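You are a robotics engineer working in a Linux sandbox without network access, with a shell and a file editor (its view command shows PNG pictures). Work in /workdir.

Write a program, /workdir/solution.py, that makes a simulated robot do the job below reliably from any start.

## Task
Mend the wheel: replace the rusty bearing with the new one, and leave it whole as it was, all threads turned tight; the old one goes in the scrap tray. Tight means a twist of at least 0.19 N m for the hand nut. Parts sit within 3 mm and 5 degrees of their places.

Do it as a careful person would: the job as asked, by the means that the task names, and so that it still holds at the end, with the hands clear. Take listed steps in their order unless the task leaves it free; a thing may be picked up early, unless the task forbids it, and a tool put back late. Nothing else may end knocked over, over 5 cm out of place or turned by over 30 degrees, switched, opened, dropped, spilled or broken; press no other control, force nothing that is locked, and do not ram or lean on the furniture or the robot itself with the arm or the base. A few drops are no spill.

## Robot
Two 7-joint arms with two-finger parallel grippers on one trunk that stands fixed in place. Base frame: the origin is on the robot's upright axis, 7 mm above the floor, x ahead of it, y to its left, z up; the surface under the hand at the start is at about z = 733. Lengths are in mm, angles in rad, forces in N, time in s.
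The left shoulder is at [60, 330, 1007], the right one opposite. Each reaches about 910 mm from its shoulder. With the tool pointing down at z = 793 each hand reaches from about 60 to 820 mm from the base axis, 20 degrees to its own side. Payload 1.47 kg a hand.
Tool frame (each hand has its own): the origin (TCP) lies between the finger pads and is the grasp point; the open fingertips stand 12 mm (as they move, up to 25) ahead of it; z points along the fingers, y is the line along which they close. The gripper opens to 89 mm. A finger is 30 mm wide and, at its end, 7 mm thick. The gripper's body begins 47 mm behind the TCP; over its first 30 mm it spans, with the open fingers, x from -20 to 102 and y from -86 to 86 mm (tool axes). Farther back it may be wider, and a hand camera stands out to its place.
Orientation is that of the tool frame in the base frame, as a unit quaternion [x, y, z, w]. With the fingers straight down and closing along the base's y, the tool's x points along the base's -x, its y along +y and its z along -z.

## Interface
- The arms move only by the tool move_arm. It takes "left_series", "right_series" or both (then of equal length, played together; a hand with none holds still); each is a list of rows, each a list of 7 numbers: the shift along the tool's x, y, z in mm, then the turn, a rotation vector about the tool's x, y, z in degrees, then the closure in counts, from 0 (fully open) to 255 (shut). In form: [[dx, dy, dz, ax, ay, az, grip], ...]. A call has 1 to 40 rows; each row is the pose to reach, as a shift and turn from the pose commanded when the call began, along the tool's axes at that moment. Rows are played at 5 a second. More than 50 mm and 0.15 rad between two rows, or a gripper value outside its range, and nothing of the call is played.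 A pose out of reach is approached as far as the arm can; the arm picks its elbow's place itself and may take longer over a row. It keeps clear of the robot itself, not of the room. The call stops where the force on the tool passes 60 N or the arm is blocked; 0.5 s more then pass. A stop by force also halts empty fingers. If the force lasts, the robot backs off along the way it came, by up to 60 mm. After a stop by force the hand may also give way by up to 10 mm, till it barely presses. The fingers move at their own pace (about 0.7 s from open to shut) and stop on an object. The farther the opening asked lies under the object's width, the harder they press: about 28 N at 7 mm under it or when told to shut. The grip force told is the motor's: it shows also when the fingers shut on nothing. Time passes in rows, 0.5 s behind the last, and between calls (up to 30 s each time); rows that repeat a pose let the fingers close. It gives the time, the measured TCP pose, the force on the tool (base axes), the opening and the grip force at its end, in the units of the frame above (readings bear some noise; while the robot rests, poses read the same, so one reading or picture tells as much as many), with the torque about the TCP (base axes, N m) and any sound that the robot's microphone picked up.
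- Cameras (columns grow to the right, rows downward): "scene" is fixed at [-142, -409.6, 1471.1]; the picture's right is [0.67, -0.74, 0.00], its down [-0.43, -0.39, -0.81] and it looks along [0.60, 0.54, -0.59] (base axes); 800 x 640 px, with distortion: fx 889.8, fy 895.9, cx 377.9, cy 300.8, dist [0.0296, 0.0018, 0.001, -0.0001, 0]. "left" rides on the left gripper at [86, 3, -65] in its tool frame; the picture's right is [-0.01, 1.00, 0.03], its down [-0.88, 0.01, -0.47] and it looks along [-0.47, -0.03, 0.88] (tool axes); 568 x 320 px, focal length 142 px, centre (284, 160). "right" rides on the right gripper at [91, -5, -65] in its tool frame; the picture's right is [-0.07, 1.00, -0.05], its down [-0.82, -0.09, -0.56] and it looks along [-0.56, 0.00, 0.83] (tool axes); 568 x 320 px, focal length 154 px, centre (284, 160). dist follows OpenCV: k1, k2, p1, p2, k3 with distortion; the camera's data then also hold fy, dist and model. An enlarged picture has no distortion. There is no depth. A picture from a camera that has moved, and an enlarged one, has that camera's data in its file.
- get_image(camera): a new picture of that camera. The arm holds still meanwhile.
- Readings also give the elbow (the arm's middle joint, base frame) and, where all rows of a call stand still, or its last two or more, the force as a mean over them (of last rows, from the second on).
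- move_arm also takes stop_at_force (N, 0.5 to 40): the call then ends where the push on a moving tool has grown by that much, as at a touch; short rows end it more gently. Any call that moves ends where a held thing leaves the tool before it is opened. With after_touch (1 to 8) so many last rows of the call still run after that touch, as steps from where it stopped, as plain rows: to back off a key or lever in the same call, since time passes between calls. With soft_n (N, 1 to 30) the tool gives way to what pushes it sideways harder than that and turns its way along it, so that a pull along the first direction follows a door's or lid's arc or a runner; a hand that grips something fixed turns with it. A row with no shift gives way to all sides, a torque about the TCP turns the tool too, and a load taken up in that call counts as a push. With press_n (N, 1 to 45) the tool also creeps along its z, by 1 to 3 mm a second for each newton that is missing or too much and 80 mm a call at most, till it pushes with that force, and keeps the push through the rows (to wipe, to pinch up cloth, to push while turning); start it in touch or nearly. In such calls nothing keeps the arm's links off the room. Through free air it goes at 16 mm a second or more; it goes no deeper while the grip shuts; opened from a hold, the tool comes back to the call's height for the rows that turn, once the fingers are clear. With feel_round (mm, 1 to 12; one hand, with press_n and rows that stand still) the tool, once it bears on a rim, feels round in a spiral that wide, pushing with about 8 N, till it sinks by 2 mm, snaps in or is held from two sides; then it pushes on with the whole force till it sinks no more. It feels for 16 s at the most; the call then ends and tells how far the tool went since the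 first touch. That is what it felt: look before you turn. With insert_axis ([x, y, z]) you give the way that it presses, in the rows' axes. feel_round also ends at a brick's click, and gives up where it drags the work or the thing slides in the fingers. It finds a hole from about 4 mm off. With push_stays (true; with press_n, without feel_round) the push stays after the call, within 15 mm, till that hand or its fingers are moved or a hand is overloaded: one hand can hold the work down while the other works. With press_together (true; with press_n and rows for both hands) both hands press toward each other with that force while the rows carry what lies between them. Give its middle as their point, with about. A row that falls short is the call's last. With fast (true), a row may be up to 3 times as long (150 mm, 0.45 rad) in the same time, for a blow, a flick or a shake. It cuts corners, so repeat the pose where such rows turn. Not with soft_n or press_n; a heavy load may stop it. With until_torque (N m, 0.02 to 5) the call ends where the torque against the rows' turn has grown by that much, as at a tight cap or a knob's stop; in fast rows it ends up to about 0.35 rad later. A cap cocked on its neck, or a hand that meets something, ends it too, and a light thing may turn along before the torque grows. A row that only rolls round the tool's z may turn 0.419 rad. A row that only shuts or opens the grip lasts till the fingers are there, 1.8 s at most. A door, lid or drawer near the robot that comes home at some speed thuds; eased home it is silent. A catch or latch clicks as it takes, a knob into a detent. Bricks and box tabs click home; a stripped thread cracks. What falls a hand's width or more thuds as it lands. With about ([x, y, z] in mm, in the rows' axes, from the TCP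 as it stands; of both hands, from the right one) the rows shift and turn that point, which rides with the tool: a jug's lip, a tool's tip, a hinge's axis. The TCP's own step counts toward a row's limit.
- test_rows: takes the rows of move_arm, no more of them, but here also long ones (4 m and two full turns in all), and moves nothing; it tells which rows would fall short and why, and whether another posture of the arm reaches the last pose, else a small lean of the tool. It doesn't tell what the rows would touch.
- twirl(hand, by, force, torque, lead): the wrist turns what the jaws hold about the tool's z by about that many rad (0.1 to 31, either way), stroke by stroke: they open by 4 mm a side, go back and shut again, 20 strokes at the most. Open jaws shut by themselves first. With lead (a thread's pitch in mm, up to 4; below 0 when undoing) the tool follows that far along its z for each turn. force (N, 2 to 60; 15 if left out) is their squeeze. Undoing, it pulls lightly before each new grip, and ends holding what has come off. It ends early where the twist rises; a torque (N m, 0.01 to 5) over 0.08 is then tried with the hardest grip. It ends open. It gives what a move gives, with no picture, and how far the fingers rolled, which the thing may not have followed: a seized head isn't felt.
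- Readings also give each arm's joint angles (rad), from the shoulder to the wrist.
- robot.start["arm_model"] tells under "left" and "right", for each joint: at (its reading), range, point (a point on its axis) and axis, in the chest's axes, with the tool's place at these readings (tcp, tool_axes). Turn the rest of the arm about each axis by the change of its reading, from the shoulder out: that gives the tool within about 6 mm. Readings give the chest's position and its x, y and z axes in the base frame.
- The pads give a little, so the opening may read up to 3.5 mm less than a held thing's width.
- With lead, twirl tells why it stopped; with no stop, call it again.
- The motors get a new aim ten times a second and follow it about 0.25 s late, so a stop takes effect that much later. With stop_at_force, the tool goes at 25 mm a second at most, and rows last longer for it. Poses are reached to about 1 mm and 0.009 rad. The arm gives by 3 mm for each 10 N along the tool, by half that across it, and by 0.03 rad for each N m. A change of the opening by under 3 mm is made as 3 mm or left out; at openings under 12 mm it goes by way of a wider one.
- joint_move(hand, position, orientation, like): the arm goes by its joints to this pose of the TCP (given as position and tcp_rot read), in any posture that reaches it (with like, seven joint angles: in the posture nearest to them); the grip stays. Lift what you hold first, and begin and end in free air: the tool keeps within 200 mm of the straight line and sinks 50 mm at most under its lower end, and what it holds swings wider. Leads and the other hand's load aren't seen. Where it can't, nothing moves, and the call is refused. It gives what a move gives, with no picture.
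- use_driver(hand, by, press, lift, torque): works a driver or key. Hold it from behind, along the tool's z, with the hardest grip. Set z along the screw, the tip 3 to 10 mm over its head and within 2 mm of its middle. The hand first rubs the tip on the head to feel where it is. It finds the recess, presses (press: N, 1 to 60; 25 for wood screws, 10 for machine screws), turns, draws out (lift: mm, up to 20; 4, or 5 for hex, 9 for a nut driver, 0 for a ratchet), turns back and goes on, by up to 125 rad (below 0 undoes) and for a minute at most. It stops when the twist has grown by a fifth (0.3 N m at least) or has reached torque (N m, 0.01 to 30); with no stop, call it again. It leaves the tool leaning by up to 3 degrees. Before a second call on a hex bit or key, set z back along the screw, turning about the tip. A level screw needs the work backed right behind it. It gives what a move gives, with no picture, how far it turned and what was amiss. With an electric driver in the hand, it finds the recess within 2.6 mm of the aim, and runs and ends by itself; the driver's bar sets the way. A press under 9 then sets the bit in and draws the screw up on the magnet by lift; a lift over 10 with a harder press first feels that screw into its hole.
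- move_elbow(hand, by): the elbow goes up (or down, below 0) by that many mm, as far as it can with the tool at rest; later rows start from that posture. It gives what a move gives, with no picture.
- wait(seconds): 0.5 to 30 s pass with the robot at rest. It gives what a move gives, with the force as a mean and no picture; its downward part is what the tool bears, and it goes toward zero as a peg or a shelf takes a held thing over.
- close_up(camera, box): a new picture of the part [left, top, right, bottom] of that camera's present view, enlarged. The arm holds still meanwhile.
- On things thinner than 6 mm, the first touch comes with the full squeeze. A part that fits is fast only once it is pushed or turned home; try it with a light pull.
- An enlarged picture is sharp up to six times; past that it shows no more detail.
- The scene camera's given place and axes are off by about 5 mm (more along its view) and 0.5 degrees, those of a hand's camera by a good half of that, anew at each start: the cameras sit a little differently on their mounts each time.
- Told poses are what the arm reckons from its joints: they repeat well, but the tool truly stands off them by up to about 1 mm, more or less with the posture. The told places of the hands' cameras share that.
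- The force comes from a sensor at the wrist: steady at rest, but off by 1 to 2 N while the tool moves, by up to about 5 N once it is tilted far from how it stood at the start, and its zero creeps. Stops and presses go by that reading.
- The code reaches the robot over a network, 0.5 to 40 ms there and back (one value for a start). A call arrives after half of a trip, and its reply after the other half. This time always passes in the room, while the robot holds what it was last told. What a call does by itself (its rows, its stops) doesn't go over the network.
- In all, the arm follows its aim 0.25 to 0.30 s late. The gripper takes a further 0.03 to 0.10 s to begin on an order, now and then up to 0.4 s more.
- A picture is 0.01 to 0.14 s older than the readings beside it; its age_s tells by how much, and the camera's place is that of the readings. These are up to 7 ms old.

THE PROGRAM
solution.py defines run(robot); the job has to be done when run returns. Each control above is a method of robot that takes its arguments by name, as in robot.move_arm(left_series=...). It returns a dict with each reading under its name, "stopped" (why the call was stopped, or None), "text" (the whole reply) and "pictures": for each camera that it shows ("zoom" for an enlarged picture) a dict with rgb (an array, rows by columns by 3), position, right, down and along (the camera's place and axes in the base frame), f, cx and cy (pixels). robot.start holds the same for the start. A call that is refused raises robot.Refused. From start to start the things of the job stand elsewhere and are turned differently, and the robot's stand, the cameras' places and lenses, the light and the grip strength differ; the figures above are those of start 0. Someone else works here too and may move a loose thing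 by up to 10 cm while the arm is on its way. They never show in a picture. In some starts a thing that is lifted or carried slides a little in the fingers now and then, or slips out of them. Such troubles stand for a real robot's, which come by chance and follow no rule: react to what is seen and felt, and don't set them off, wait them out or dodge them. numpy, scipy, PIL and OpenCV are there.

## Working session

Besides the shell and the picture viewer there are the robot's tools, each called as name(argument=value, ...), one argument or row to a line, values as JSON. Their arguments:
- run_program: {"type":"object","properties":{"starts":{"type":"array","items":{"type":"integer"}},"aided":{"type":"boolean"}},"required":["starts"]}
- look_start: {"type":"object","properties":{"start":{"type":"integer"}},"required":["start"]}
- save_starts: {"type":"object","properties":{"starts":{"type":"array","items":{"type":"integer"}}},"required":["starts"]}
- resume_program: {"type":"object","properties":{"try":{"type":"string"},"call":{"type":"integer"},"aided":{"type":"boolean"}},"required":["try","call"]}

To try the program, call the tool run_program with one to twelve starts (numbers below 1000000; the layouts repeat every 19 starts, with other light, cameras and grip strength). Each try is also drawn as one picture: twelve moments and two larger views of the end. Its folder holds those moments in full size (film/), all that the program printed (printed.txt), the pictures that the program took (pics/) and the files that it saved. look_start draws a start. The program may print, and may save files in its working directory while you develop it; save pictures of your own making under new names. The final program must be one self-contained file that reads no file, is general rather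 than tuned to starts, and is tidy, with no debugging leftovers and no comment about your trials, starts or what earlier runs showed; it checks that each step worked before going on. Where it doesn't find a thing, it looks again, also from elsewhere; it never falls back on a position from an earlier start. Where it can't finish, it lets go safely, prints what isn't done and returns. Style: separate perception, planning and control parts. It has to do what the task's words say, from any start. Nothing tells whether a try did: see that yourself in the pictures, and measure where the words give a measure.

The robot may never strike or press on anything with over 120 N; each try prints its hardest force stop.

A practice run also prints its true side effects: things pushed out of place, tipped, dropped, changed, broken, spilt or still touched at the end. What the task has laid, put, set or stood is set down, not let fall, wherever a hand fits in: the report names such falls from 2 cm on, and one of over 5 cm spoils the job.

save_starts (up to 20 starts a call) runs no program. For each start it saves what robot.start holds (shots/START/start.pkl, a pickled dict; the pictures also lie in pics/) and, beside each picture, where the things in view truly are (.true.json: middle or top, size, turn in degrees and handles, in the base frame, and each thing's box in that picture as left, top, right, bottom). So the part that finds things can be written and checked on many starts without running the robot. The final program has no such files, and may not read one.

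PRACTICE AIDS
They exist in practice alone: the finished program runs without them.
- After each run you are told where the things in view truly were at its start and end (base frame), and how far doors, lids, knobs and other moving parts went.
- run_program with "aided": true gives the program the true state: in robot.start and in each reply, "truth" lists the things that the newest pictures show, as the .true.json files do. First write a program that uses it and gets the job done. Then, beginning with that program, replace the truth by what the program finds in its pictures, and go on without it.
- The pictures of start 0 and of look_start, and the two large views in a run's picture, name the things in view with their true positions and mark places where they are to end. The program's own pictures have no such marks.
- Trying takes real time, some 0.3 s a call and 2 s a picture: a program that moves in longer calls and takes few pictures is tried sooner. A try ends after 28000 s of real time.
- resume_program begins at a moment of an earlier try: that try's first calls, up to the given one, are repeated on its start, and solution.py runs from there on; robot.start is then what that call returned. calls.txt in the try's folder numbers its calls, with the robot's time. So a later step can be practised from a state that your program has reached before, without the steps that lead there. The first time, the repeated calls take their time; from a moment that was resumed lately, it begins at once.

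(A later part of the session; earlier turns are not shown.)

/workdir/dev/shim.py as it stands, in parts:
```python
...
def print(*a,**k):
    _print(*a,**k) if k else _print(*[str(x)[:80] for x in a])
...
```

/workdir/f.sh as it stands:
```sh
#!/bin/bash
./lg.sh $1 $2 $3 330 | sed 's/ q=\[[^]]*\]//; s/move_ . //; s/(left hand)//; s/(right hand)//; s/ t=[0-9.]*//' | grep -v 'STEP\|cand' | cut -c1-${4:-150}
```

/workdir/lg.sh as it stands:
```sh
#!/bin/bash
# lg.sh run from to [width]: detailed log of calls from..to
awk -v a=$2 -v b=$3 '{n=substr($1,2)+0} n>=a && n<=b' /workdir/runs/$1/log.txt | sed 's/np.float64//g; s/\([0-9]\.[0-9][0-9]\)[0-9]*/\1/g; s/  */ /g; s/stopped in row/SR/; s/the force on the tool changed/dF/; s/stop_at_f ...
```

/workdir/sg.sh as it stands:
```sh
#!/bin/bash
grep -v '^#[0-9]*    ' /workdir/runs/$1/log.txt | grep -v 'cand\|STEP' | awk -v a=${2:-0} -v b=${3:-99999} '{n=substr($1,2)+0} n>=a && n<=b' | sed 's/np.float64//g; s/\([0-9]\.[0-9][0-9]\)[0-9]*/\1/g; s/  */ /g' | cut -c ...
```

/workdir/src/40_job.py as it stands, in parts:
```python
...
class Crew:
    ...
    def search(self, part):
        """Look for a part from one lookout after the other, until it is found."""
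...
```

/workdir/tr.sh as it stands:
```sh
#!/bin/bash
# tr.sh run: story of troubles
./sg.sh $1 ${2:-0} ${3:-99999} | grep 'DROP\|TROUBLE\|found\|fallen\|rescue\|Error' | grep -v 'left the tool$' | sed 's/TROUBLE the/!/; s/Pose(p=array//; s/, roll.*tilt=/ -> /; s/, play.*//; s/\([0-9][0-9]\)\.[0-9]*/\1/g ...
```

run_program(
  starts=[15,12,17,26,25,29],
)

```text
start 15: the program ran to its end; ended at 643 s after 489 calls; force stops 0; side effects: none; picture: runs/023_start15/film.png
truly, at the start (base frame, mm): bearing middle [336.0, -132.0, 747.0], turned 32.0 degrees; tyred wheel middle [533.0, -31.0, 813.0], turned -94.0 degrees; bearing middle [533.0, -31.0, 837.0], turned -94.0 degrees; thrust washer middle [533.0, -31.0, 849.0], turned -94.0 degrees; hand nut middle [533.0, -31.0, 857.0], turned -94.0 degrees; axle cap middle [533.0, -31.0, 874.0], turned -94.0 degrees; scrap tray top [519.0, -178.0, 741.0], turned 59.0 degrees; scrap tray middle [519.0, -178.0, 752.0], turned 59.0 degrees; wood block middle [449.0, 114.0, 745.0], turned -78.0 degrees; leaflet middle [741.0, -47.0, 877.0], turned -93.0 degrees
truly, at the end (base frame, mm): bearing middle [533.0, -31.0, 790.0], turned 19.0 degrees; tyred wheel middle [534.0, -32.0, 813.0], turned -96.0 degrees; bearing middle [533.0, -31.0, 837.0], turned -98.0 degrees; thrust washer middle [533.0, -31.0, 849.0], turned -84.0 degrees; hand nut middle [533.0, -31.0, 857.0], turned -33.0 degrees; axle cap middle [533.0, -31.0, 874.0], turned -95.0 degrees; rusty bearing middle [524.0, -183.0, 751.0], turned 140.0 degrees; scrap tray top [519.0, -178.0, 741.0], turned 59.0 degrees; touch-up caddy middle [553.0, 409.0, 761.0], turned -92.0 degrees
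Setback: the right arm did not get there: None
The wheel is mended.

start 12: the program ran to its end; ended at 443 s after 333 calls; force stops 0; side effects: none; picture: runs/023_start12/film.png
truly, at the start (base frame, mm): tyred wheel middle [536.0, 79.0, 823.0], turned -93.0 degrees; bearing middle [395.0, -51.0, 755.0], turned 73.0 degrees; thrust washer middle [536.0, 79.0, 858.0], turned -93.0 degrees; hand nut middle [536.0, 79.0, 867.0], turned -93.0 degrees; axle cap middle [536.0, 79.0, 884.0], turned -93.0 degrees; rusty bearing middle [536.0, 79.0, 847.0], turned -93.0 degrees; scrap tray top [531.0, -95.0, 750.0], turned -140.0 degrees; wood block middle [480.0, 195.0, 761.0], turned -70.0 degrees; leaflet middle [704.0, 30.0, 879.0], turned -95.0 degrees; scrap tray middle [531.0, -95.0, 761.0], turned -140.0 degrees
truly, at the end (base frame, mm): 
The wheel is mended.

start 17: the program ran to its end; ended at 452 s after 343 calls; force stops 0; side effects: none; picture: runs/023_start17/film.png
truly, at the start (base frame, mm): tyred wheel middle [583.0, 111.0, 824.0], turned -83.0 degrees; bearing middle [430.0, 40.0, 754.0], turned -101.0 degrees; thrust washer middle [583.0, 111.0, 860.0], turned -83.0 degrees; hand nut middle [583.0, 111.0, 870.0], turned 29.0 degrees; axle cap middle [583.0, 111.0, 886.0], turned -83.0 degrees; rusty bearing middle [583.0, 111.0, 848.0], turned -83.0 degrees; scrap tray top [590.0, -66.0, 748.0], turned -65.0 degrees; wood block middle [441.0, 241.0, 752.0], turned -47.0 degrees; touch-up caddy middle [472.0, 556.0, 771.0], turned -97.0 degrees
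truly, at the end (base frame, mm): 
The wheel is mended.

start 26: the program ran to its end; ended at 2292 s after 1352 calls; force stops 0; side effects: none; picture: runs/023_start26/film.png
truly, at the start (base frame, mm): bearing middle [362.0, -114.0, 747.0], turned -168.0 degrees; tyred wheel middle [483.0, 36.0, 812.0], turned -92.0 degrees; bearing middle [483.0, 36.0, 835.0], turned -92.0 degrees; thrust washer middle [483.0, 36.0, 846.0], turned -92.0 degrees; hand nut middle [483.0, 36.0, 855.0], turned -92.0 degrees; axle cap middle [483.0, 36.0, 871.0], turned -92.0 degrees; scrap tray top [483.0, -96.0, 742.0], turned 13.0 degrees; scrap tray middle [483.0, -96.0, 754.0], turned 13.0 degrees; wood block middle [385.0, 209.0, 745.0], turned -74.0 degrees; light switch rocker middle [841.0, -191.0, 1191.0], turned to 7.0 degrees (shut -7.0, open 7.0)
truly, at the end (base frame, mm): tyred wheel middle [483.0, 36.0, 812.0], turned -89.0 degrees; bearing middle [483.0, 35.0, 836.0], turned -54.0 degrees; thrust washer middle [483.0, 35.0, 847.0], turned -95.0 degrees; hand nut middle [483.0, 36.0, 855.0], turned -115.0 degrees; axle cap middle [483.0, 36.0, 871.0], turned -93.0 degrees; rusty bearing middle [483.0, -96.0, 751.0], turned -121.0 degrees; scrap tray top [482.0, -96.0, 742.0], turned 13.0 degrees; touch-up caddy middle [402.0, 495.0, 763.0], turned -94.0 degrees; wood block middle [385.0, 209.0, 745.0], turned -74.0 degrees
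truly, parts that move: light switch rocker turns from -7 (shut) to 7 (open) degrees: 7 at the start, 7 to 7 on the way, 7 at the end
Setback: the left arm did not get there: stopped in row 7 (left hand): the held 
Setback: the left arm did not get there: stopped in row 4 (left hand): the held 
Setback: the spacer met something on its way down
Setback: the spacer met something on its way down
Setback: the spacer met something on its way down
Setback: the spacer met something on its way down
Setback: the spacer met something on its way down
Setback: the spacer met something on its way down
Setback: the spacer met something on its way down
Setback: the spacer met something on its way down
Setback: the left arm did not get there: stopped in row 22 (left hand): the held
Setback: the new bearing does not go down to its seat
Setback: the left arm did not get there: stopped in row 5 (left hand): the held 
The wheel is mended.

start 25: the program ran to its end; ended at 11261 s after 10185 calls; force stops 0; side effects: none; picture: runs/023_start25/film.png
truly, at the start (base frame, mm): bearing middle [512.0, 58.0, 752.0], turned 39.0 degrees; tyred wheel middle [690.0, 72.0, 820.0], turned -89.0 degrees; bearing middle [690.0, 72.0, 844.0], turned -89.0 degrees; thrust washer middle [690.0, 72.0, 856.0], turned -89.0 degrees; hand nut middle [690.0, 72.0, 865.0], turned 47.0 degrees; axle cap middle [690.0, 72.0, 881.0], turned -89.0 degrees; scrap tray top [720.0, -71.0, 746.0], turned -26.0 degrees
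truly, at the end (base frame, mm): bearing middle [512.0, 58.0, 752.0], turned 39.0 degrees; brass spacer middle [590.0, 43.0, 757.0], turned -135.0 degrees; tyred wheel middle [539.0, -76.0, 767.0], turned -107.0 degrees; bearing middle [530.0, 233.0, 752.0], turned -78.0 degrees; thrust washer middle [669.0, 254.0, 744.0], turned -75.0 degrees; hand nut middle [543.0, 132.0, 749.0], turned 49.0 degrees; axle cap middle [720.0, 193.0, 752.0], turned -19.0 degrees; rusty bearing middle [479.0, 175.0, 752.0], turned -24.0 degrees; scrap tray top [720.0, -71.0, 746.0], turned -26.0 degrees
Setback: the right arm did not get there: stopped in row 1 (right hand): the hel
Setback: the right arm did not get there: stopped in row 4 (right hand): the hel
Setback: the rusty bearing has left the fingers
Setback: the right arm did not get there: stopped in row 4 (right hand): the hel
Setback: the right arm did not get there: stopped in row 4 (right hand): the hel
Setback: the right arm did not get there: stopped in row 4 (right hand): the hel
Setback: the right arm did not get there: stopped in row 4 (right hand): the hel
Setback: the right arm did not get there: stopped in row 4 (right hand): the hel
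Setback: the right arm did not get there: stopped in row 1 (right hand): the hel
Setback: the right arm did not get there: stopped in row 4 (right hand): the hel
Setback: the right arm did not get there: stopped in row 4 (right hand): the hel
Setback: the right arm did not get there: stopped in row 4 (right hand): the hel
Setback: the right arm did not get there: stopped in row 4 (right hand): the hel
Setback: the right arm did not get there: stopped in row 4 (right hand): the hel
Setback: the right arm did not get there: stopped in row 4 (right hand): the hel
Setback: the right arm did not get there: stopped in row 4 (right hand): the hel
Setback: the right arm did not get there: stopped in row 4 (right hand): the hel
Setback: the rusty bearing has left the fingers
Setback: the right arm did not get there: stopped in row 1 (right hand): the hel
Setback: the right arm did not get there: stopped in row 4 (right hand): the hel
Setback: the right arm did not get there: stopped in row 4 (right hand): the hel
Setback: the right arm did not get there: stopped in row 4 (right hand): the hel
Setback: the right arm did not get there: stopped in row 1 (right hand): the hel
Setback: the right arm did not get there: stopped in row 1 (right hand): the hel
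Setback: the right arm did not get there: stopped in row 4 (right hand): the hel
Not done: the rusty bearing is not in the scrap tray; the new bearing is not in

start 29: the program ran to its end; ended at 635 s after 481 calls; force stops 0; side effects: none; picture: runs/023_start29/film.png
truly, at the start (base frame, mm): bearing middle [499.0, -149.0, 751.0], turned -61.0 degrees; tyred wheel middle [558.0, -26.0, 819.0], turned -90.0 degrees; bearing middle [558.0, -26.0, 843.0], turned -90.0 degrees; thrust washer middle [558.0, -26.0, 854.0], turned -90.0 degrees; hand nut middle [558.0, -26.0, 863.0], turned -90.0 degrees; axle cap middle [558.0, -26.0, 880.0], turned -90.0 degrees; scrap tray top [378.0, -201.0, 745.0], turned 172.0 degrees; wood block middle [410.0, 59.0, 748.0], turned -49.0 degrees; scrap tray middle [378.0, -201.0, 757.0], turned 172.0 degrees; leaflet middle [760.0, 40.0, 877.0], turned -96.0 degrees
truly, at the end (base frame, mm): tyred wheel middle [558.0, -25.0, 819.0], turned -90.0 degrees; bearing middle [558.0, -25.0, 843.0], turned -90.0 degrees; thrust washer middle [559.0, -25.0, 854.0], turned 130.0 degrees; hand nut middle [558.0, -26.0, 863.0], turned 44.0 degrees; axle cap middle [558.0, -26.0, 880.0], turned -89.0 degrees; rusty bearing middle [378.0, -199.0, 755.0], turned -89.0 degrees; scrap tray top [378.0, -201.0, 745.0], turned 172.0 degrees; touch-up caddy middle [527.0, 477.0, 766.0], turned -64.0 degrees; scrap tray middle [378.0, -201.0, 757.0], turned 172.0 degrees
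Setback: the right arm did not get there: stopped in row 13 (right hand): the he
Setback: the right arm did not get there: stopped in row 5 (right hand): the hel
The wheel is mended.
```

```bash
cd /workdir; ./sg.sh 023_start25 195 300 | cut -c1-130; echo; ./sg.sh 023_start25 | grep -c "set down"; ./sg.sh 023_start25 | grep "tray\|map" | head -4; echo; ./tr.sh 023_start15; ./tr.sh 023_start29
```

```text
#198 set down spacer [589.79 43.68 742.5 ] -68.39
#205 seat lower bearing [0. 0. 0.81] 0.74 warmth 1.03
#211 set down rusty bearing [479.79 173.68 742.5 ] -110.42
#219 standing rusty bearing [479.94 174.11 752.23] [ 0.15 0.43 -0. ] 0.99 0.86 warmth 1.1
#225 set down rusty bearing [479.79 173.68 742.5 ] 50.19
#232 standing rusty bearing [479.71 174.68 752.23] [-0.08 1. -0. ] 1.0 0.85 warmth 1.13
#238 set down rusty bearing [479.79 173.68 742.5 ] 50.19
#245 standing rusty bearing [479.48 174.54 752.23] [-0.31 0.86 -0. ] 0.99 0.87 warmth 1.12
#251 set down rusty bearing [479.79 173.68 742.5 ] 50.19
#258 standing rusty bearing [479.76 174.41 752.23] [-0.02 0.73 -0. ] 1.00 0.85 warmth 1.13
#264 set down rusty bearing [479.79 173.68 742.5 ] 50.19
#271 standing rusty bearing [479.41 174.34 752.23] [-0.37 0.66 -0. ] 0.99 0.86 warmth 1.18
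#277 set down rusty bearing [479.79 173.68 742.5 ] 50.19
#284 standing rusty bearing [480.08 174.83 752.23] [ 0.29 1.15 -0. ] 0.99 0.86 warmth 1.13
#290 set down rusty bearing [479.79 173.68 742.5 ] 50.19
#297 standing rusty bearing [479.66 174.47 752.23] [-0.12 0.78 -0. ] 0.99 0.86 warmth 1.1

741
#16 map [714.79 -76.32 773.12] 101 0.54 [(91, (275.0)), (-179, (265.0)), (-89, (285.0)), (3, (165.0))]
#47 map [714.79 -76.32 772.5 ] 101 0.54 [(91, (275.0)), (-179, (265.0)), (-89, (285.0)), (3, (165.0))]
#71 tray [722.79 -72.32 772.5 ] [8. 4. 0.] 101 0.85
#531 map [722.75 -72.44 772.5 ] 103.76 0.91 [(91, (275.0)), (-179, (265.0)), (-89, (285.0)), (3, (165.0))]

#75 found new bearing [ 336 -130 747] [0. 0. 1.] 0.79
#256 ! right arm: None 
#70 found new bearing [ 499 -148 751] [0. 0. 1.] 0.82
#177 ! right arm:  13 (right hand): the held thing left the tool; the commanded pose is now the
#186 found washer [396 154 743] [0. 0. 1.] 0.90
#347 ! right arm:  5 (right hand): the held thing left the tool; the commanded pose is now the 
#356 found washer [395 154 743] [0. 0. 1.] 0.91
```

```bash
cd /workdir && ./tr.sh 023_start26 | head -60
```

```text
#71 found new bearing [ 363 -113 747 ] [0. 0. 1.] 0.80
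#186 ! left arm:  7 (left hand): the held thing left the tool; the commanded pose is now the me
#224 fallen spacer [484 -95 755] [-0.1 -0.2 4.06] [0. 0. 1.] 0.8 3
#224 rescue ([489, -84, 768 ]), heading=68, tilt=0 -> (0.20), width=(26)
#243 fallen spacer [485 -95 755] [ 0.9 -0.1 4.02] [-0. 0.0 1. ] 0.8 3
#243 rescue ([473, -93 , 768]), heading=-189, tilt=0 -> (0.25), width=(26), pl
#263 fallen spacer [485 -95 755] [ 1.1 -0.1 3.99] [-0. 0.0 1. ] 0.8 3
#263 rescue ([474, -93 , 768]), heading=-190, tilt=0 -> (0.29), width=(26), pla
#283 fallen spacer [485 -94 755] [0.9 0.4 4.09] [-0. 0.0 1. ] 0.8 3
#283 rescue ([473 , -96 , 768]), heading=-172, tilt=0 -> (0.06), width=(26), pl
#303 fallen spacer [484 -95 755] [-0.1 -0.7 4.29] [-0. 0.0 1. ] 0.8 3
#303 rescue ([472 , -93, 768]), heading=-190, tilt=0 -> (0.25), width=(26), pl
#323 fallen spacer [485 -94 755] [1.0 0.3 4.21] [-0. 0. 1.] 0.8 3
#323 rescue ([474, -92, 768]), heading=-190, tilt=0 -> (0.08), width=(26), pl
#343 fallen spacer [485 -95 755] [ 0.4 -0.2 4.2 ] [-0.0 0. 1. ] 0.8 3
#343 rescue ([473, -94, 768]), heading=-184, tilt=0 -> (0.51), width=(26), pl
#363 fallen spacer [485 -95 755] [ 0.5 -0.4 4.25] [-0. 0.0 1. ] 0.8 3
#363 rescue ([473, -93, 768]), heading=-190, tilt=0 -> (0.28), width=(26), pl
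#383 fallen spacer [485 -95 755] [0.1 0.0 4.24] [-0.0 0.0 1. ] 0.8 3
#383 rescue ([473, -94, 768]), heading=-183, tilt=0 -> (0.33), width=(26), pl
#403 fallen spacer [485 -94 755] [0.6 0.0 4.26] [-0.0 0.0 1. ] 0.8 3
#403 rescue ([473, -93, 768]), heading=-187, tilt=0 -> (0.42), width=(26)
#423 fallen spacer [485 -95 755] [0.4 0.0 4.33] [-0. 0.0 1. ] 0.8 3
#423 rescue ([473, -93 , 768]), heading=-185, tilt=0 -> (0.31), width=(26), pl
#443 fallen spacer [485 -94 755] [0.2 0.1 4.1 ] [-0.0 0.0 1. ] 0.8 3
#443 rescue ([473, -94, 768]), heading=-183, tilt=0 -> (0.34), width=(26), pl
#463 fallen spacer [485 -94 755] [0.8 0.2 3.91] [-0.0 0.0 1. ] 0.8 3
#463 rescue ([473, -93, 768]), heading=-186, tilt=0 -> (0.37), width=(26), pl
#483 fallen spacer [485 -94 755] [0.6 0.3 3.67] [-0.0 0.0 1. ] 0.8 3
#483 rescue ([473, -94, 768 ]), heading=-181, tilt=0 -> (0.38), width=(26), pl
#503 fallen spacer [485 -95 755] [0.2 0.0 3.93] [-0. 0.0 1. ] 0.8 3
#503 rescue ([473, -96, 768]), heading=-174, tilt=0 -> (0.08), width=(26), pl
#523 fallen spacer [485 -95 756] [ 0.1 -0.2 4.72] [-0. 0. 1.] 0.8 3
#523 rescue ([473, -96, 769]), heading=-176, tilt=0 -> (0.15), width=(26), pl
#542 fallen spacer [484 -95 755 ] [-0.1 0. 4.04] [-0. 0.0 1. ] 0.8 3
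#542 rescue ([472, -96, 768]), heading=-172, tilt=0 -> (0.09), width=(26), pl
#561 fallen spacer [485 -94 755] [0.8 0.3 3.96] [-0. 0.0 1. ] 0.8 3
#561 rescue ([484, -82 , 768]), heading=95, tilt=0 -> (0.49), width=(26)
#580 fallen spacer [484 -95 755] [-0.2 -0.3 4. ] [0. 0.0 1. ] 0.8 3
#580 rescue ([490, -84, 768]), heading=62, tilt=0 -> (0.44), width=(26)
#599 fallen spacer [485 -94 755] [0.9 0.3 4.08] [-0.0 0.0 1. ] 0.8 3
#599 rescue ([473, -93, 768]), heading=-183, tilt=0 -> (0.33), width=(26), pl
#619 fallen spacer [485 -95 755] [ 0.5 -0.3 4.3 ] [-0.0 0.0 1. ] 0.8 3
#619 rescue ([473, -93, 768]), heading=-187, tilt=0 -> (0.51), width=(26), pl
#639 fallen spacer [485 -95 755] [ 0.4 -0.0 4.01] [-0.0 0.0 1. ] 0.8 3
#639 rescue ([473, -93, 768]), heading=-186, tilt=0 -> (0.35), width=(26), pl
#659 fallen spacer [485 -95 755] [ 0.6 -0.1 4.11] [-0. 0.0 1. ] 0.8 3
#659 rescue ([473, -93 , 768]), heading=-189, tilt=0 -> (0.29), width=(26), pl
#679 fallen spacer [486 -95 755] [ 1.3 -0.6 4.12] [0. 0.0 1. ] 0.8 3
#679 rescue ([486, -91, 768]), heading=82, tilt=0 -> (0.46), width=(26)
#698 fallen spacer [485 -95 755] [ 0.5 -0.0 4.33] [-0. 0.0 1. ] 0.8 3
#698 rescue ([484, -83, 768]), heading=94, tilt=0 -> (0.53), width=(26)
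#717 fallen spacer [485 -94 755 ] [0.2 0.0 4.24] [-0. 0.0 1. ] 0.8 3
#717 rescue ([473, -93, 768]), heading=-186, tilt=0 -> (0.29), width=(26), pl
#737 fallen spacer [485 -95 755] [ 0.2 -0.5 4.29] [0. 0.0 1. ] 0.8 3
#737 rescue ([486, -87 , 768]), heading=83, tilt=0 -> (0.57), width=(26)
#743 ! left arm:  4 (left hand): the held thing left the tool; the commanded pose is now the me
#772 found spacer [461 -66 757] [1. 0.0 0.03] 0.38
#782 fallen spacer [462 -65 753] [ 0.3 0.3 -3.98] [-1. -0.0 -0.02] 0.7 3
#782 rescue ([462, -73, 772]), heading=-88, tilt=0 -> 0, width=(27)
```

```bash
cd /workdir && ./f.sh 023_start26 782 800 170 | cut -c1-330; ./sg.sh 023_start26 782 783 | tail -1; grep "^#782 rescue" runs/023_start26/log.txt | cut -c150-400; ./sg.sh 023_start26 800 1300 | grep -v "rescue\|fallen spacer\|set down spacer .48" | cut -c1-140 | head -50
```

```text
#782 fallen spacer [462.04 -65.78 753.81] [ 0.36 0.38 -3.98] [-1. -0.03 -0.02] 0.71 3
#782 rescue Pose(p=array([462.28,-73.77,772.65]),heading=-88.28,tilt=0,roll=0.0) Hold(use='rescue',foot=array([-8. ,0. ,32.15]),tilt=0,width=(27.52),play=(9.44))
#783 p=[462.3 -73.5 802.5] h=-88.2 tl=-0.3 F=[0.1,-0.5,0.3] Mz=-0.01 o=36.6 
#784 p=[462.2 -73.6 778. ] h=-88.1 tl=-0.2 F=[0.2,-0.2,0.5] Mz=0.0 o=36.6 {'saf': 5} 
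#785 p=[462. -73.4 772.4] h=-88.1 tl=-0.2 F=[0.2,-0.2,0.4] Mz=0.0 o=36.6 {'saf': 5} 
#786 p=[462.2 -73.3 772.8] h=-88.1 tl=-0.0 F=[0.2,-0.1,1.0] Mz=0.0 o=27.4 
#787 p=[481.8 -93.8 800.9] h=-88.1 tl=-0.0 F=[0.2,-0.1,-0.4] Mz=-0.01 o=27.4 {'saf': 25} 
#788 p=[492.9 -93. 810. ] h=14.8 tl=0.1 F=[-0.2,-0.1,-0.1] Mz=-0.01 o=27.4 
#788 set down spacer [484.88 -95.05 737.9 ] 14.98
#789 p=[492.2 -93. 774.3] h=14.8 tl=0.0 F=[0.0,-0.3,0.1] Mz=0.0 o=27.4 {'saf': 3.0} 
#790 p=[492.7 -93.5 772.8] h=14.8 tl=-0.0 F=[0.1,-0.5,0.5] Mz=0.0 o=27.4 {'saf': 3.0} ['SR 4 : dF']
#791 p=[492. -92.9 772.8] h=14.8 tl=-0.0 F=[0.2,-0.2,0.5] Mz=-0.01 o=36.6 
#792 p=[491.4 -92.8 822.6] h=14.8 tl=-0.0 F=[-0.1,0.0,0.6] Mz=-0.01 o=36.6 
#793 p=[ 469. -106.5 826.1] h=-144.9 tl=9.7 F=[-0.4,-0.1,0.6] Mz=0.0 o=88.8 
#796 p=[421.1 -31. 917.8] h=-45.0 tl=10.1 F=[0.3,-0.6,1.0] Mz=0.0 o=88.8 
#799 p=[ 498.5 -108.8 826.2] h=-45.1 tl=9.9 F=[0.0,-0.6,1.2] Mz=0.01 o=88.8 
#782 rescue Pose(p=array([462.28, -73.77, 772.65]), heading=-88.28, tilt=0, roll=0.0) Hold(use='rescue', foot=array([-8. , 0. , 32.15]), tilt=0, width=(27.52), play=(9.44
, tilt=0, width=np.float64(27.522507343054983), play=np.float64(9.442203297627806))
#966 TROUBLE the spacer met something on its way down 
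#969 set down spacer [ 304.88 -155.05 737.9 ] -63.71
#971 TROUBLE the spacer met something on its way down 
#974 set down spacer [ 284.88 -105.05 737.9 ] -63.16
#976 TROUBLE the spacer met something on its way down 
#979 set down spacer [554.88 124.95 737.9 ] -153.00
#981 TROUBLE the spacer met something on its way down 
#984 set down spacer [294.88 234.95 737.9 ] -22.53
#986 TROUBLE the spacer met something on its way down 
#989 set down spacer [ 394.88 -185.05 737.9 ] -57.46
#991 TROUBLE the spacer met something on its way down 
#994 set down spacer [554.88 204.95 737.9 ] -134.68
#996 TROUBLE the spacer met something on its way down 
#1000 set down spacer [464.88 124.95 737.9 ] 42.64
#1002 TROUBLE the spacer met something on its way down 
#1005 TROUBLE the left arm did not get there: stopped in row 22 (left hand): the held thing left the tool; the commanded pose is now the mea
#1012 map [482.95 -95.28 767.9 ] 102.98 0.93 [(88, (285.0)), (178, (267.5)), (-92, (282.5)), (1, (132.5))]
#1014 found spacer [ 360.19 -199.13 751.66] [0. 0. 1.] 0.89
#1018 seat lower bearing [ 0. 0. -0.69] 0.77 warmth 1.01
#1024 set down rusty bearing [482.95 -95.28 741.9 ] -125.15
#1031 standing rusty bearing [483.33 -95.28 751.2 ] [ 0.39 -0. -0. ] 0.99 0.86 warmth 0.87
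#1033 tray [482.95 -95.28 767.9 ] [0. 0. 0.] 101 0.87
#1036 standing new bearing [ 362.68 -113.99 747.2 ] [-0.95 -0.48 0. ] 0.99 0.93 warmth 0.07
#1045 held new bearing 0.81 0.8 [-0.16 -0.27 0.23] 0.5
#1046 put on lower bearing 62.63
#1048 put on lower bearing 57.13
#1050 put on lower bearing 56.73
#1052 TROUBLE the new bearing does not go down to its seat 
#1055 set down new bearing [ 364.88 -125.05 737.9 ] 23.82
#1062 standing new bearing [ 364.13 -125.89 747.2 ] [-0.75 -0.85 -0. ] 0.99 0.95 warmth 0.06
#1069 TROUBLE the left arm did not get there: stopped in row 5 (left hand): the held thing left the tool; the commanded pose is now the meas
#1076 map [482.45 -95.34 767.9 ] 103.09 0.95 [(88, (285.0)), (178, (267.5)), (-92, (282.5)), (1, (132.5))]
#1078 found new bearing [ 370.64 -128.83 747.2 ] [0. 0. 1.] 0.93
#1082 standing new bearing [ 370.65 -129.92 747.2 ] [ 0.01 -1.09 0. ] 0.99 0.93 warmth 0.07
#1091 held new bearing 0.85 0.84 [-0.08 -0.04 -0.28] 0.4
#1093 put on lower bearing 0.15
#1098 seat lower bearing [ 0. 0. -1.31] 0.89 warmth 0.18
#1101 standing spacer [ 359.06 -199.1 751.66] [-1.13 0.04 0. ] 1.0 0.94 warmth 1.25
#1109 held spacer 0.86 0.9 [-0.51 -0.14 0.37] 1.7
#1111 put on spacer -0.04
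#1116 seat spacer [ 0. 0. -1.17] 0.88 warmth 0.95
#1119 standing wheel [314.96 14.96 762.08] [ 0.09 0. -0. ] 0.99 0.85 warmth 0.04
#1127 held wheel 0.89 0.92 [-0.82 0.07 0.13] 1.1
#1129 put on wheel 3.99
#1134 pressed [-0.1 1.7 23.1] -0.80 0
#1140 seat wheel [0. 0. 2.77] 0.62 warmth 0.02
#1149 pressed [-8. 8.3 40.4] -0.53 0
#1154 seat wheel [ 0. 0. -0.72] 0.87 warmth 0.04
#1157 standing upper bearing [304.41 144.58 747.2 ] [-0.46 -0.37 -0. ] -1.0 0.95 warmth 0.1
#1165 held upper bearing 0.84 0.84 [ 0.16 0.31 -0.13] 0.0
```

```bash
cd /workdir && ./lg.sh 023_start15 244 262 300 | sed 's/ F=.* o=/ o=/; s/ t=[0-9.]*//' | cut -c1-230
```

```text
#244 move_ r p=[ 336.2 -135.1 795.6] h=105.6 tl=40.2 o=40.3 q=[ 2.4 -0. -2.2 2.7 1.1 0.8 -2.5] 
#244 STEP 308.8
#245 move_ r p=[533.5 -32.6 912.2] h=92.4 tl=39.7 o=40.3 q=[ 2.6 -0.4 -2.2 2.1 0.6 0.7 -1.6] 
#247 held new bearing 0.83 0.82 [-0.05 -0.09 0.55] 0.3
#248 move_ r p=[533. -33.3 874.4] h=92.4 tl=39.7 o=40.3 q=[ 2.7 -0.5 -2.2 2.1 0.5 0.6 -1.7] {'saf': 5} ['SR 2 (right hand): dF']
#248 put on lower bearing 65.34
#249 move_ r p=[533.6 -34.5 809.2] h=92.5 tl=40.6 o=40.3 q=[ 2.7 -0.7 -2.2 2.1 0.4 0.4 -1.7] {'press_n': 10,'feel_round': 5,'insert_axis': [-0.63,-0.00,0.76]} ['the right tool went since the first touch: [0.3,-0.4,-50.1]']
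#250 move_ r p=[533.6 -34.5 809.1] h=92.4 tl=40.6 o=40.3 q=[ 2.7 -0.7 -2.2 2.1 0.4 0.4 -1.7] {'saf': 5} ['SR 4 (right hand): dF']
#250 put on lower bearing 0.04
#251 move_ r p=[532.5 -33.9 809.2] h=92.4 tl=40.6 o=54.8 q=[ 2.7 -0.7 -2.2 2.1 0.4 0.4 -1.7] 
#252 move_ r p=[532.9 -33.9 922.8] h=92.5 tl=40.2 o=54.8 q=[ 2.6 -0.4 -2.1 2.1 0.5 0.7 -1.6] 
#252 STEP 329.5
#253 move_ r p=[533. -29.4 922.9] h=32.2 tl=-0.4 o=88.8 q=[ 3. -0.5 -2.2 1.7 -0.4 1.1 0.3] 
#255 seat lower bearing [ 0. 0. -0.06] 0.89 warmth 0.11
#255 STEP 332.4
#256 move_ r p=[408.5 119.4 908.8] h=52.0 tl=0.2 o=56.8 q=[ 3.1 -1.1 -1.6 1.6 -1.1 1.5 0.6] ['right hand out of reach,approached as far as the arm can: row 6 (row 6: joint 1 at its end (1 is at the shoulder); short by 13.0 mm and 
#256 TROUBLE the right arm did not get there: None 
#258 move_ r p=[410. 118.1 921.9] h=51.8 tl=0.1 o=56.8 q=[ 3.1 -1. -1.6 1.6 -1. 1.5 0.6] {'saf': 15} ['right hand out of reach,approached as far as the arm can: row 1 (row 1: joint 1 at its end (1 is at the shoulder); short by 17.
#259 move_ r p=[411.7 117. 941.7] h=51.3 tl=0.3 o=56.8 q=[ 3.1 -1. -1.6 1.6 -1. 1.5 0.6] ['right hand out of reach,approached as far as the arm can: row 1 (row 1: joint 1 at its end (1 is at the shoulder); short by 19.0 mm and 0.0
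#260 joint r p=[ 448. -348.3 1071. ] h=-179.8 tl=-0.1 o=56.8 q=[ 1.3 -0.7 -1. 2. -0.6 1.6 -2.6] {'hand': 'right','position': [448.7,-348.6,1071.1],'like': [1.36,-0.76,-0.97,2.01,-0.61,1.61,-2.62],'orientation': [-0.00,0.99,1.00e-0
#260 STEP 342.7
#261 move_ r p=[375. 160.4 819.9] h=57.4 tl=-0.3 o=56.8 q=[ 1.5 0.7 -0.6 1.7 0.5 0.9 -0.3] 
```

```bash
cd /workdir && cat > dev/q.py <<'E'
import re,sys,numpy as np
for r in sys.argv[1:]:
    for h in 'lr':
        L=[(int(l.split()[0][1:]),np.array(re.search(r'q=\[(.*?)\]',l)[1].split(),float),l) for l in open(r+'/log.txt') if re.match(rf'#\d+ +\w+ {h} t=',l)][:900]
        Q=np.array([x[1] for x in L]); lk=[x[1] for x in L if 'tl=40' in x[2] or 'tl=39' in x[2]][0]
        d=np.abs(np.diff(Q[:,2])); i=d[1:].argmax()+2
        print(r[5:],h,len(L),'lookout',lk[[0,1,2,4]],'q3 range',Q[:,2].min(),Q[:,2].max(),'q1',Q[:,0].min(),Q[:,0].max(),'min q6',Q[:,5].min(),'max dq3',round(d[1:].max(),1),'#',L[i][0])
E
python dev/q.py runs/023*; ./f.sh 023_start26 950 966 150 | grep -v fallen; ./f.sh 023_start26 1045 1052 170
```

```text
023_start12 l 225 lookout [ 0.2 -1.  -0.1 -0.2] q3 range -1.7 0.1 q1 0.2 1.8 min q6 0.2 max dq3 1.3 # 204
023_start12 r 17 lookout [ 0.3 -0.7  0.2  0.3] q3 range -0.2 0.6 q1 -1.1 0.3 min q6 0.4 max dq3 0.7 # 183
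023_start15 l 5 lookout [ 0.1 -0.8  0.4  0.6] q3 range 0.1 0.4 q1 -0.7 0.1 min q6 0.5 max dq3 0.3 # 36
023_start15 r 360 lookout [ 0.3 -0.9 -0.  -0.1] q3 range -2.2 -0.0 q1 0.3 3.1 min q6 0.4 max dq3 1.2 # 226
023_start17 l 235 lookout [-0.1 -0.8  0.1  0.2] q3 range -1.6 0.5 q1 -0.1 1.9 min q6 0.3 max dq3 1.1 # 193
023_start17 r 17 lookout [ 0.2 -0.5  0.4  0.4] q3 range -0.1 0.6 q1 -1.2 0.3 min q6 0.4 max dq3 0.6 # 183
023_start25 l 191 lookout [-0.  -0.3  0.2  0.2] q3 range -0.0 2.5 q1 -2.6 0.3 min q6 0.3 max dq3 1.2 # 216
023_start25 r 900 lookout [ 0.4 -0.2 -0.1 -0. ] q3 range -0.4 0.6 q1 -0.1 0.8 min q6 0.3 max dq3 0.6 # 217
023_start26 l 900 lookout [ 0.1 -1.2  0.2  0.4] q3 range -0.7 2.6 q1 -2.0 1.6 min q6 0.4 max dq3 1.8 # 812
023_start26 r 11 lookout [ 0.5 -1.   0.  -0. ] q3 range -0.3 0.1 q1 -0.2 0.5 min q6 0.5 max dq3 0.4 # 1074
023_start29 l 9 lookout [ 0.1 -0.8  0.3  0.4] q3 range -0.1 0.3 q1 -0.5 0.2 min q6 0.5 max dq3 0.3 # 187
023_start29 r 347 lookout [ 0.2 -0.8  0.1  0.1] q3 range -0.2 0.8 q1 -0.5 0.7 min q6 0.5 max dq3 0.5 # 94
#952 p=[420.7 -31.7 918.1] h=-44.8 tl=10.1 F=[-0.1,-1.0,1.5] Mz=0.02 o=88.8 
#955 p=[ 498.5 -109.8 827.5] h=-45.0 tl=10.0 F=[-0.3,-0.9,1.6] Mz=0.02 o=88.8 
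#957 rescue Pose(p=array([472.93,-93.65,768.79]),heading=-186.03,tilt=0,roll=0.0) Hold(use='rescue',foot=array([-12.08,0. ,26.74]),tilt=(0.33),width=(
#958 p=[472.6 -94. 798.3] h=173.9 tl=0.0 F=[-0.2,-0.4,0.7] Mz=0.0 o=34.8 
#959 p=[473. -93.3 773.9] h=174.0 tl=0.3 F=[-0.4,-0.5,0.5] Mz=0.0 o=34.8 {'saf': 5} 
#960 p=[472.9 -93.2 767.8] h=174.0 tl=0.3 F=[-0.3,-0.5,0.7] Mz=0.0 o=34.8 {'saf': 5} 
#961 p=[472.9 -92.9 769. ] h=174.0 tl=-0.0 F=[-0.2,-0.4,0.7] Mz=-0.01 o=25.5 
#962 p=[473.3 -93.2 808.4] h=174.0 tl=-0.0 F=[-0.4,-0.6,-0.2] Mz=0.0 o=25.5 {'saf': 25} 
#963 p=[492.2 -92.1 823.8] h=-24.0 tl=0.1 F=[-0.6,-0.5,-0.2] Mz=0.0 o=25.5 
#964 p=[496.4 -92.7 805. ] h=14.5 tl=0.2 F=[-0.5,-0.5,0.6] Mz=0.0 o=25.5 
#964 set down spacer [484.88 -95.05 737.9 ] 14.48
#965 p=[497.3 -91.4 781.8] h=14.4 tl=0.2 F=[-0.5,-0.6,1.3] Mz=0.0 o=25.5 {'saf': 3.0} ['SR 1 : dF']
#966 p=[497.3 -91.4 781.8] h=14.5 tl=0.2 F=[-0.6,-0.3,1.3] Mz=0.0 o=25.5 {'saf': 3.0} ['SR 1 : dF']
#966 TROUBLE the spacer met something on its way down 
#1045 held new bearing 0.81 0.8 [-0.16 -0.27 0.23] 0.5
#1046 p=[483.4 39.5 870.6] h=-95.1 tl=39.9 F=[-0.4,-1.2,3.4] Mz=0.03 o=40.3 {'saf': 5} ['SR 2 : dF']
#1046 put on lower bearing 62.63
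#1047 p=[482.3 39.1 866.3] h=-95.0 tl=40.8 F=[0.9,-2.1,13.9] Mz=0.09 o=39.6 {'press_n': 10,'feel_round': 5,'insert_axis': [-0.64,0.00,0.76]} ['the left tool went since th
#1048 p=[482.2 39.3 865.1] h=-95.0 tl=40.5 F=[2.7,-3.2,0.9] Mz=0.08 o=39.6 {'saf': 5} ['SR 1 : dF']
#1048 put on lower bearing 57.13
#1049 p=[482.9 38.7 864.8] h=-95.3 tl=39.9 F=[0.1,-2.1,2.9] Mz=0.02 o=39.6 {'press_n': 10,'feel_round': 5,'insert_axis': [-0.64,0.00,0.76]} ['the left tool went since the
#1050 p=[482.9 38.8 864.7] h=-95.2 tl=40.0 F=[-0.1,-1.3,3.6] Mz=-0.03 o=39.6 {'saf': 5} ['SR 1 : dF']
#1050 put on lower bearing 56.73
#1051 p=[482.6 38.9 807.1] h=-91.1 tl=39.9 F=[-1.2,-2.2,3.8] Mz=0.08 o=39.6 {'press_n': 10,'feel_round': 5,'insert_axis': [-0.64,0.00,0.76]} ['the left tool went since th
#1052 p=[482. 38.7 909.8] h=-91.2 tl=39.9 F=[-0.6,-1.6,2.4] Mz=0.07 o=39.6 
#1052 TROUBLE the new bearing does not go down to its seat 
```

```bash
cd /workdir && ./lg.sh 023_start12 178 207 300 | grep move_ | sed 's/ F=.* o=/ o=/; s/{.*//; s/move_ //' | cut -c1-130; ./lg.sh 023_start15 215 244 300 | grep move_ | sed 's/ F=.* o=/ o=/; s/{.*//; s/move_ //' | cut -c1-130 | awk 'NR%2'
```

```text
#180 l t=221.5 p=[484.9 -54.3 930.3] h=-42.1 tl=10.0 o=88.7 q=[ 1. 0.3 -0.3 1.9 0.1 0.8 -0.1] 
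#182 l t=225.3 p=[ 299.5 480.9 1054.1] h=32.0 tl=-0.4 o=88.7 q=[ 0.4 -0.9 -0.6 2.3 -0.4 1.6 0.5] 
#183 r t=228.7 p=[394.6 -48.4 826.4] h=10.2 tl=0.2 o=63.9 q=[ 0.1 0.1 0.6 2.3 -0.1 0.7 0.6] 
#186 r t=230.1 p=[395.4 -49.9 799.3] h=9.6 tl=-0.2 o=47.9 q=[ 0.1 0.2 0.5 2.4 -0.2 0.6 0.7] 
#187 r t=231.2 p=[394.9 -50.1 786. ] h=9.8 tl=-0.1 o=47.9 q=[ 0.2 0.3 0.5 2.4 -0.2 0.6 0.7] 
#188 r t=232.4 p=[395.3 -49.8 780.8] h=9.8 tl=-0.1 o=47.9 q=[ 0.2 0.3 0.5 2.4 -0.2 0.6 0.7] 
#189 r t=233.9 p=[395.5 -50.5 780.5] h=9.8 tl=0.2 o=33.7 q=[ 0.2 0.3 0.5 2.4 -0.3 0.6 0.7] 
#190 r t=235.2 p=[394.5 -50.4 810.6] h=9.8 tl=0.1 o=33.7 q=[ 0.1 0.2 0.6 2.4 -0.2 0.6 0.6] 
#191 r t=238.4 p=[ 400. -59.8 1005.5] h=90.0 tl=0.0 o=33.7 q=[ 0.1 -0.2 0.5 2.1 0.1 1.2 -1. ] 
#192 r t=241.5 p=[ 400.6 -25.8 1004.9] h=89.9 tl=89.9 o=33.7 q=[ 0.2 -0. 0. 2.6 1.7 1.5 -1.8] 
#193 l t=246.1 p=[ 384.3 201.5 1013.3] h=-80.7 tl=71.4 o=88.7 q=[ 1. -1.8 -1.5 2.9 -0.8 0.6 -1.4] 
#194 l t=248.1 p=[ 401. 56.2 1005. ] h=-89.6 tl=90.5 o=88.7 q=[ 1.7 -1.7 -1.7 2.7 -0.4 0.3 -2. ] 
#197 l t=249.9 p=[ 401.1 25.9 1005. ] h=-89.7 tl=90.3 o=56.1 q=[ 1.8 -1.7 -1.7 2.7 -0.5 0.2 -2. ] 
#198 l t=251.6 p=[ 400.8 26.2 1005.2] h=-89.6 tl=90.2 o=42.5 q=[ 1.8 -1.7 -1.7 2.7 -0.5 0.2 -2. ] 
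#199 r t=252.8 p=[ 400.4 -25. 1005.7] h=89.9 tl=89.8 o=47.6 q=[ 0.2 -0. 0. 2.6 1.7 1.5 -1.7] 
#200 r t=254.5 p=[ 399.8 -124.9 1005.9] h=89.9 tl=89.8 o=47.6 q=[ 0. -0.1 -0.2 2.6 1.5 1.6 -1.7] 
#201 r t=259.1 p=[ 317.2 -421. 1046.4] h=-18.7 tl=14.8 o=47.9 q=[-0.9 -1. 0.3 2.6 0.4 1.3 -0.4] 
#202 r t=260.4 p=[ 301.2 -480.2 1055. ] h=-31.8 tl=-0.1 o=47.9 q=[-1.1 -0.7 0.4 2.4 0.2 1.5 -0.3] 
#203 l t=261.2 p=[ 400.4 35.1 1004.3] h=-89.6 tl=90.3 o=42.5 q=[ 1.8 -1.7 -1.7 2.7 -0.5 0.2 -2. ] 
#204 l t=265.1 p=[ 400.8 35.5 1004.6] h=-41.0 tl=-0.0 o=42.5 q=[ 1.1 -0.1 -0.4 2. -0. 1.2 0. ] 
#205 l t=267.3 p=[535.8 80. 930.1] h=-28.1 tl=-0.0 o=42.5 q=[ 0.9 0.3 -0.5 1.8 0.1 1.1 -0.1] 
#215 r t=265.8 p=[372.9 160.7 777.9] h=57.4 tl=-0.1 o=26.4 q=[ 1.1 0.6 -0.1 1.8 0.1 0.8 -0.1] 
#217 r t=268.1 p=[373.1 159.8 828.5] h=57.4 tl=0.0 o=40.3 q=[ 1.1 0.5 -0.1 1.7 0.1 0.9 -0.1] 
#221 r t=274.3 p=[533.9 -33.8 834.5] h=92.5 tl=40.1 o=56.1 q=[ 0.4 0.4 -0.1 2. 1.1 0.8 -2.1] 
#223 r t=276.9 p=[533.6 -34.1 807. ] h=92.5 tl=39.9 o=56.1 q=[ 0.5 0.5 -0.1 2. 1.2 0.8 -2.1] 
#225 r t=281.7 p=[533.3 -33.8 910.8] h=92.5 tl=39.9 o=41.6 q=[ 0.5 0.3 -0.1 2. 1. 0.9 -1.9] 
#227 r t=289.6 p=[ 520.7 -181.1 771.3] h=-32.4 tl=40.1 o=41.6 q=[ 1.9 1.3 -1.2 2.3 1.4 0.5 0.4] 
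#229 r t=292.2 p=[ 520.7 -181.1 768.7] h=-32.4 tl=40.1 o=55.4 q=[ 1.9 1.3 -1.2 2.3 1.4 0.5 0.4] 
#231 r t=294.3 p=[ 520.8 -180.9 823.8] h=-32.4 tl=40.0 o=71.6 q=[ 2. 1.3 -1.4 2.4 1.2 0.5 0.4] 
#236 r t=300.9 p=[ 337.6 -133.7 820.1] h=106.0 tl=40.1 o=71.6 q=[ 2.4 0.1 -2.2 2.7 1.1 0.9 -2.5] 
#240 r t=303.8 p=[ 336.7 -135.4 768. ] h=105.6 tl=40.2 o=55.4 q=[ 2.5 -0.2 -2.2 2.7 1.1 0.6 -2.5] 
#242 r t=306.0 p=[ 336.7 -134.7 766.1] h=105.7 tl=40.0 o=55.4 q=[ 2.5 -0.2 -2.2 2.7 1.1 0.6 -2.5] 
#244 r t=308.8 p=[ 336.2 -135.1 795.6] h=105.6 tl=40.2 o=40.3 q=[ 2.4 -0. -2.2 2.7 1.1 0.8 -2.5] 
```

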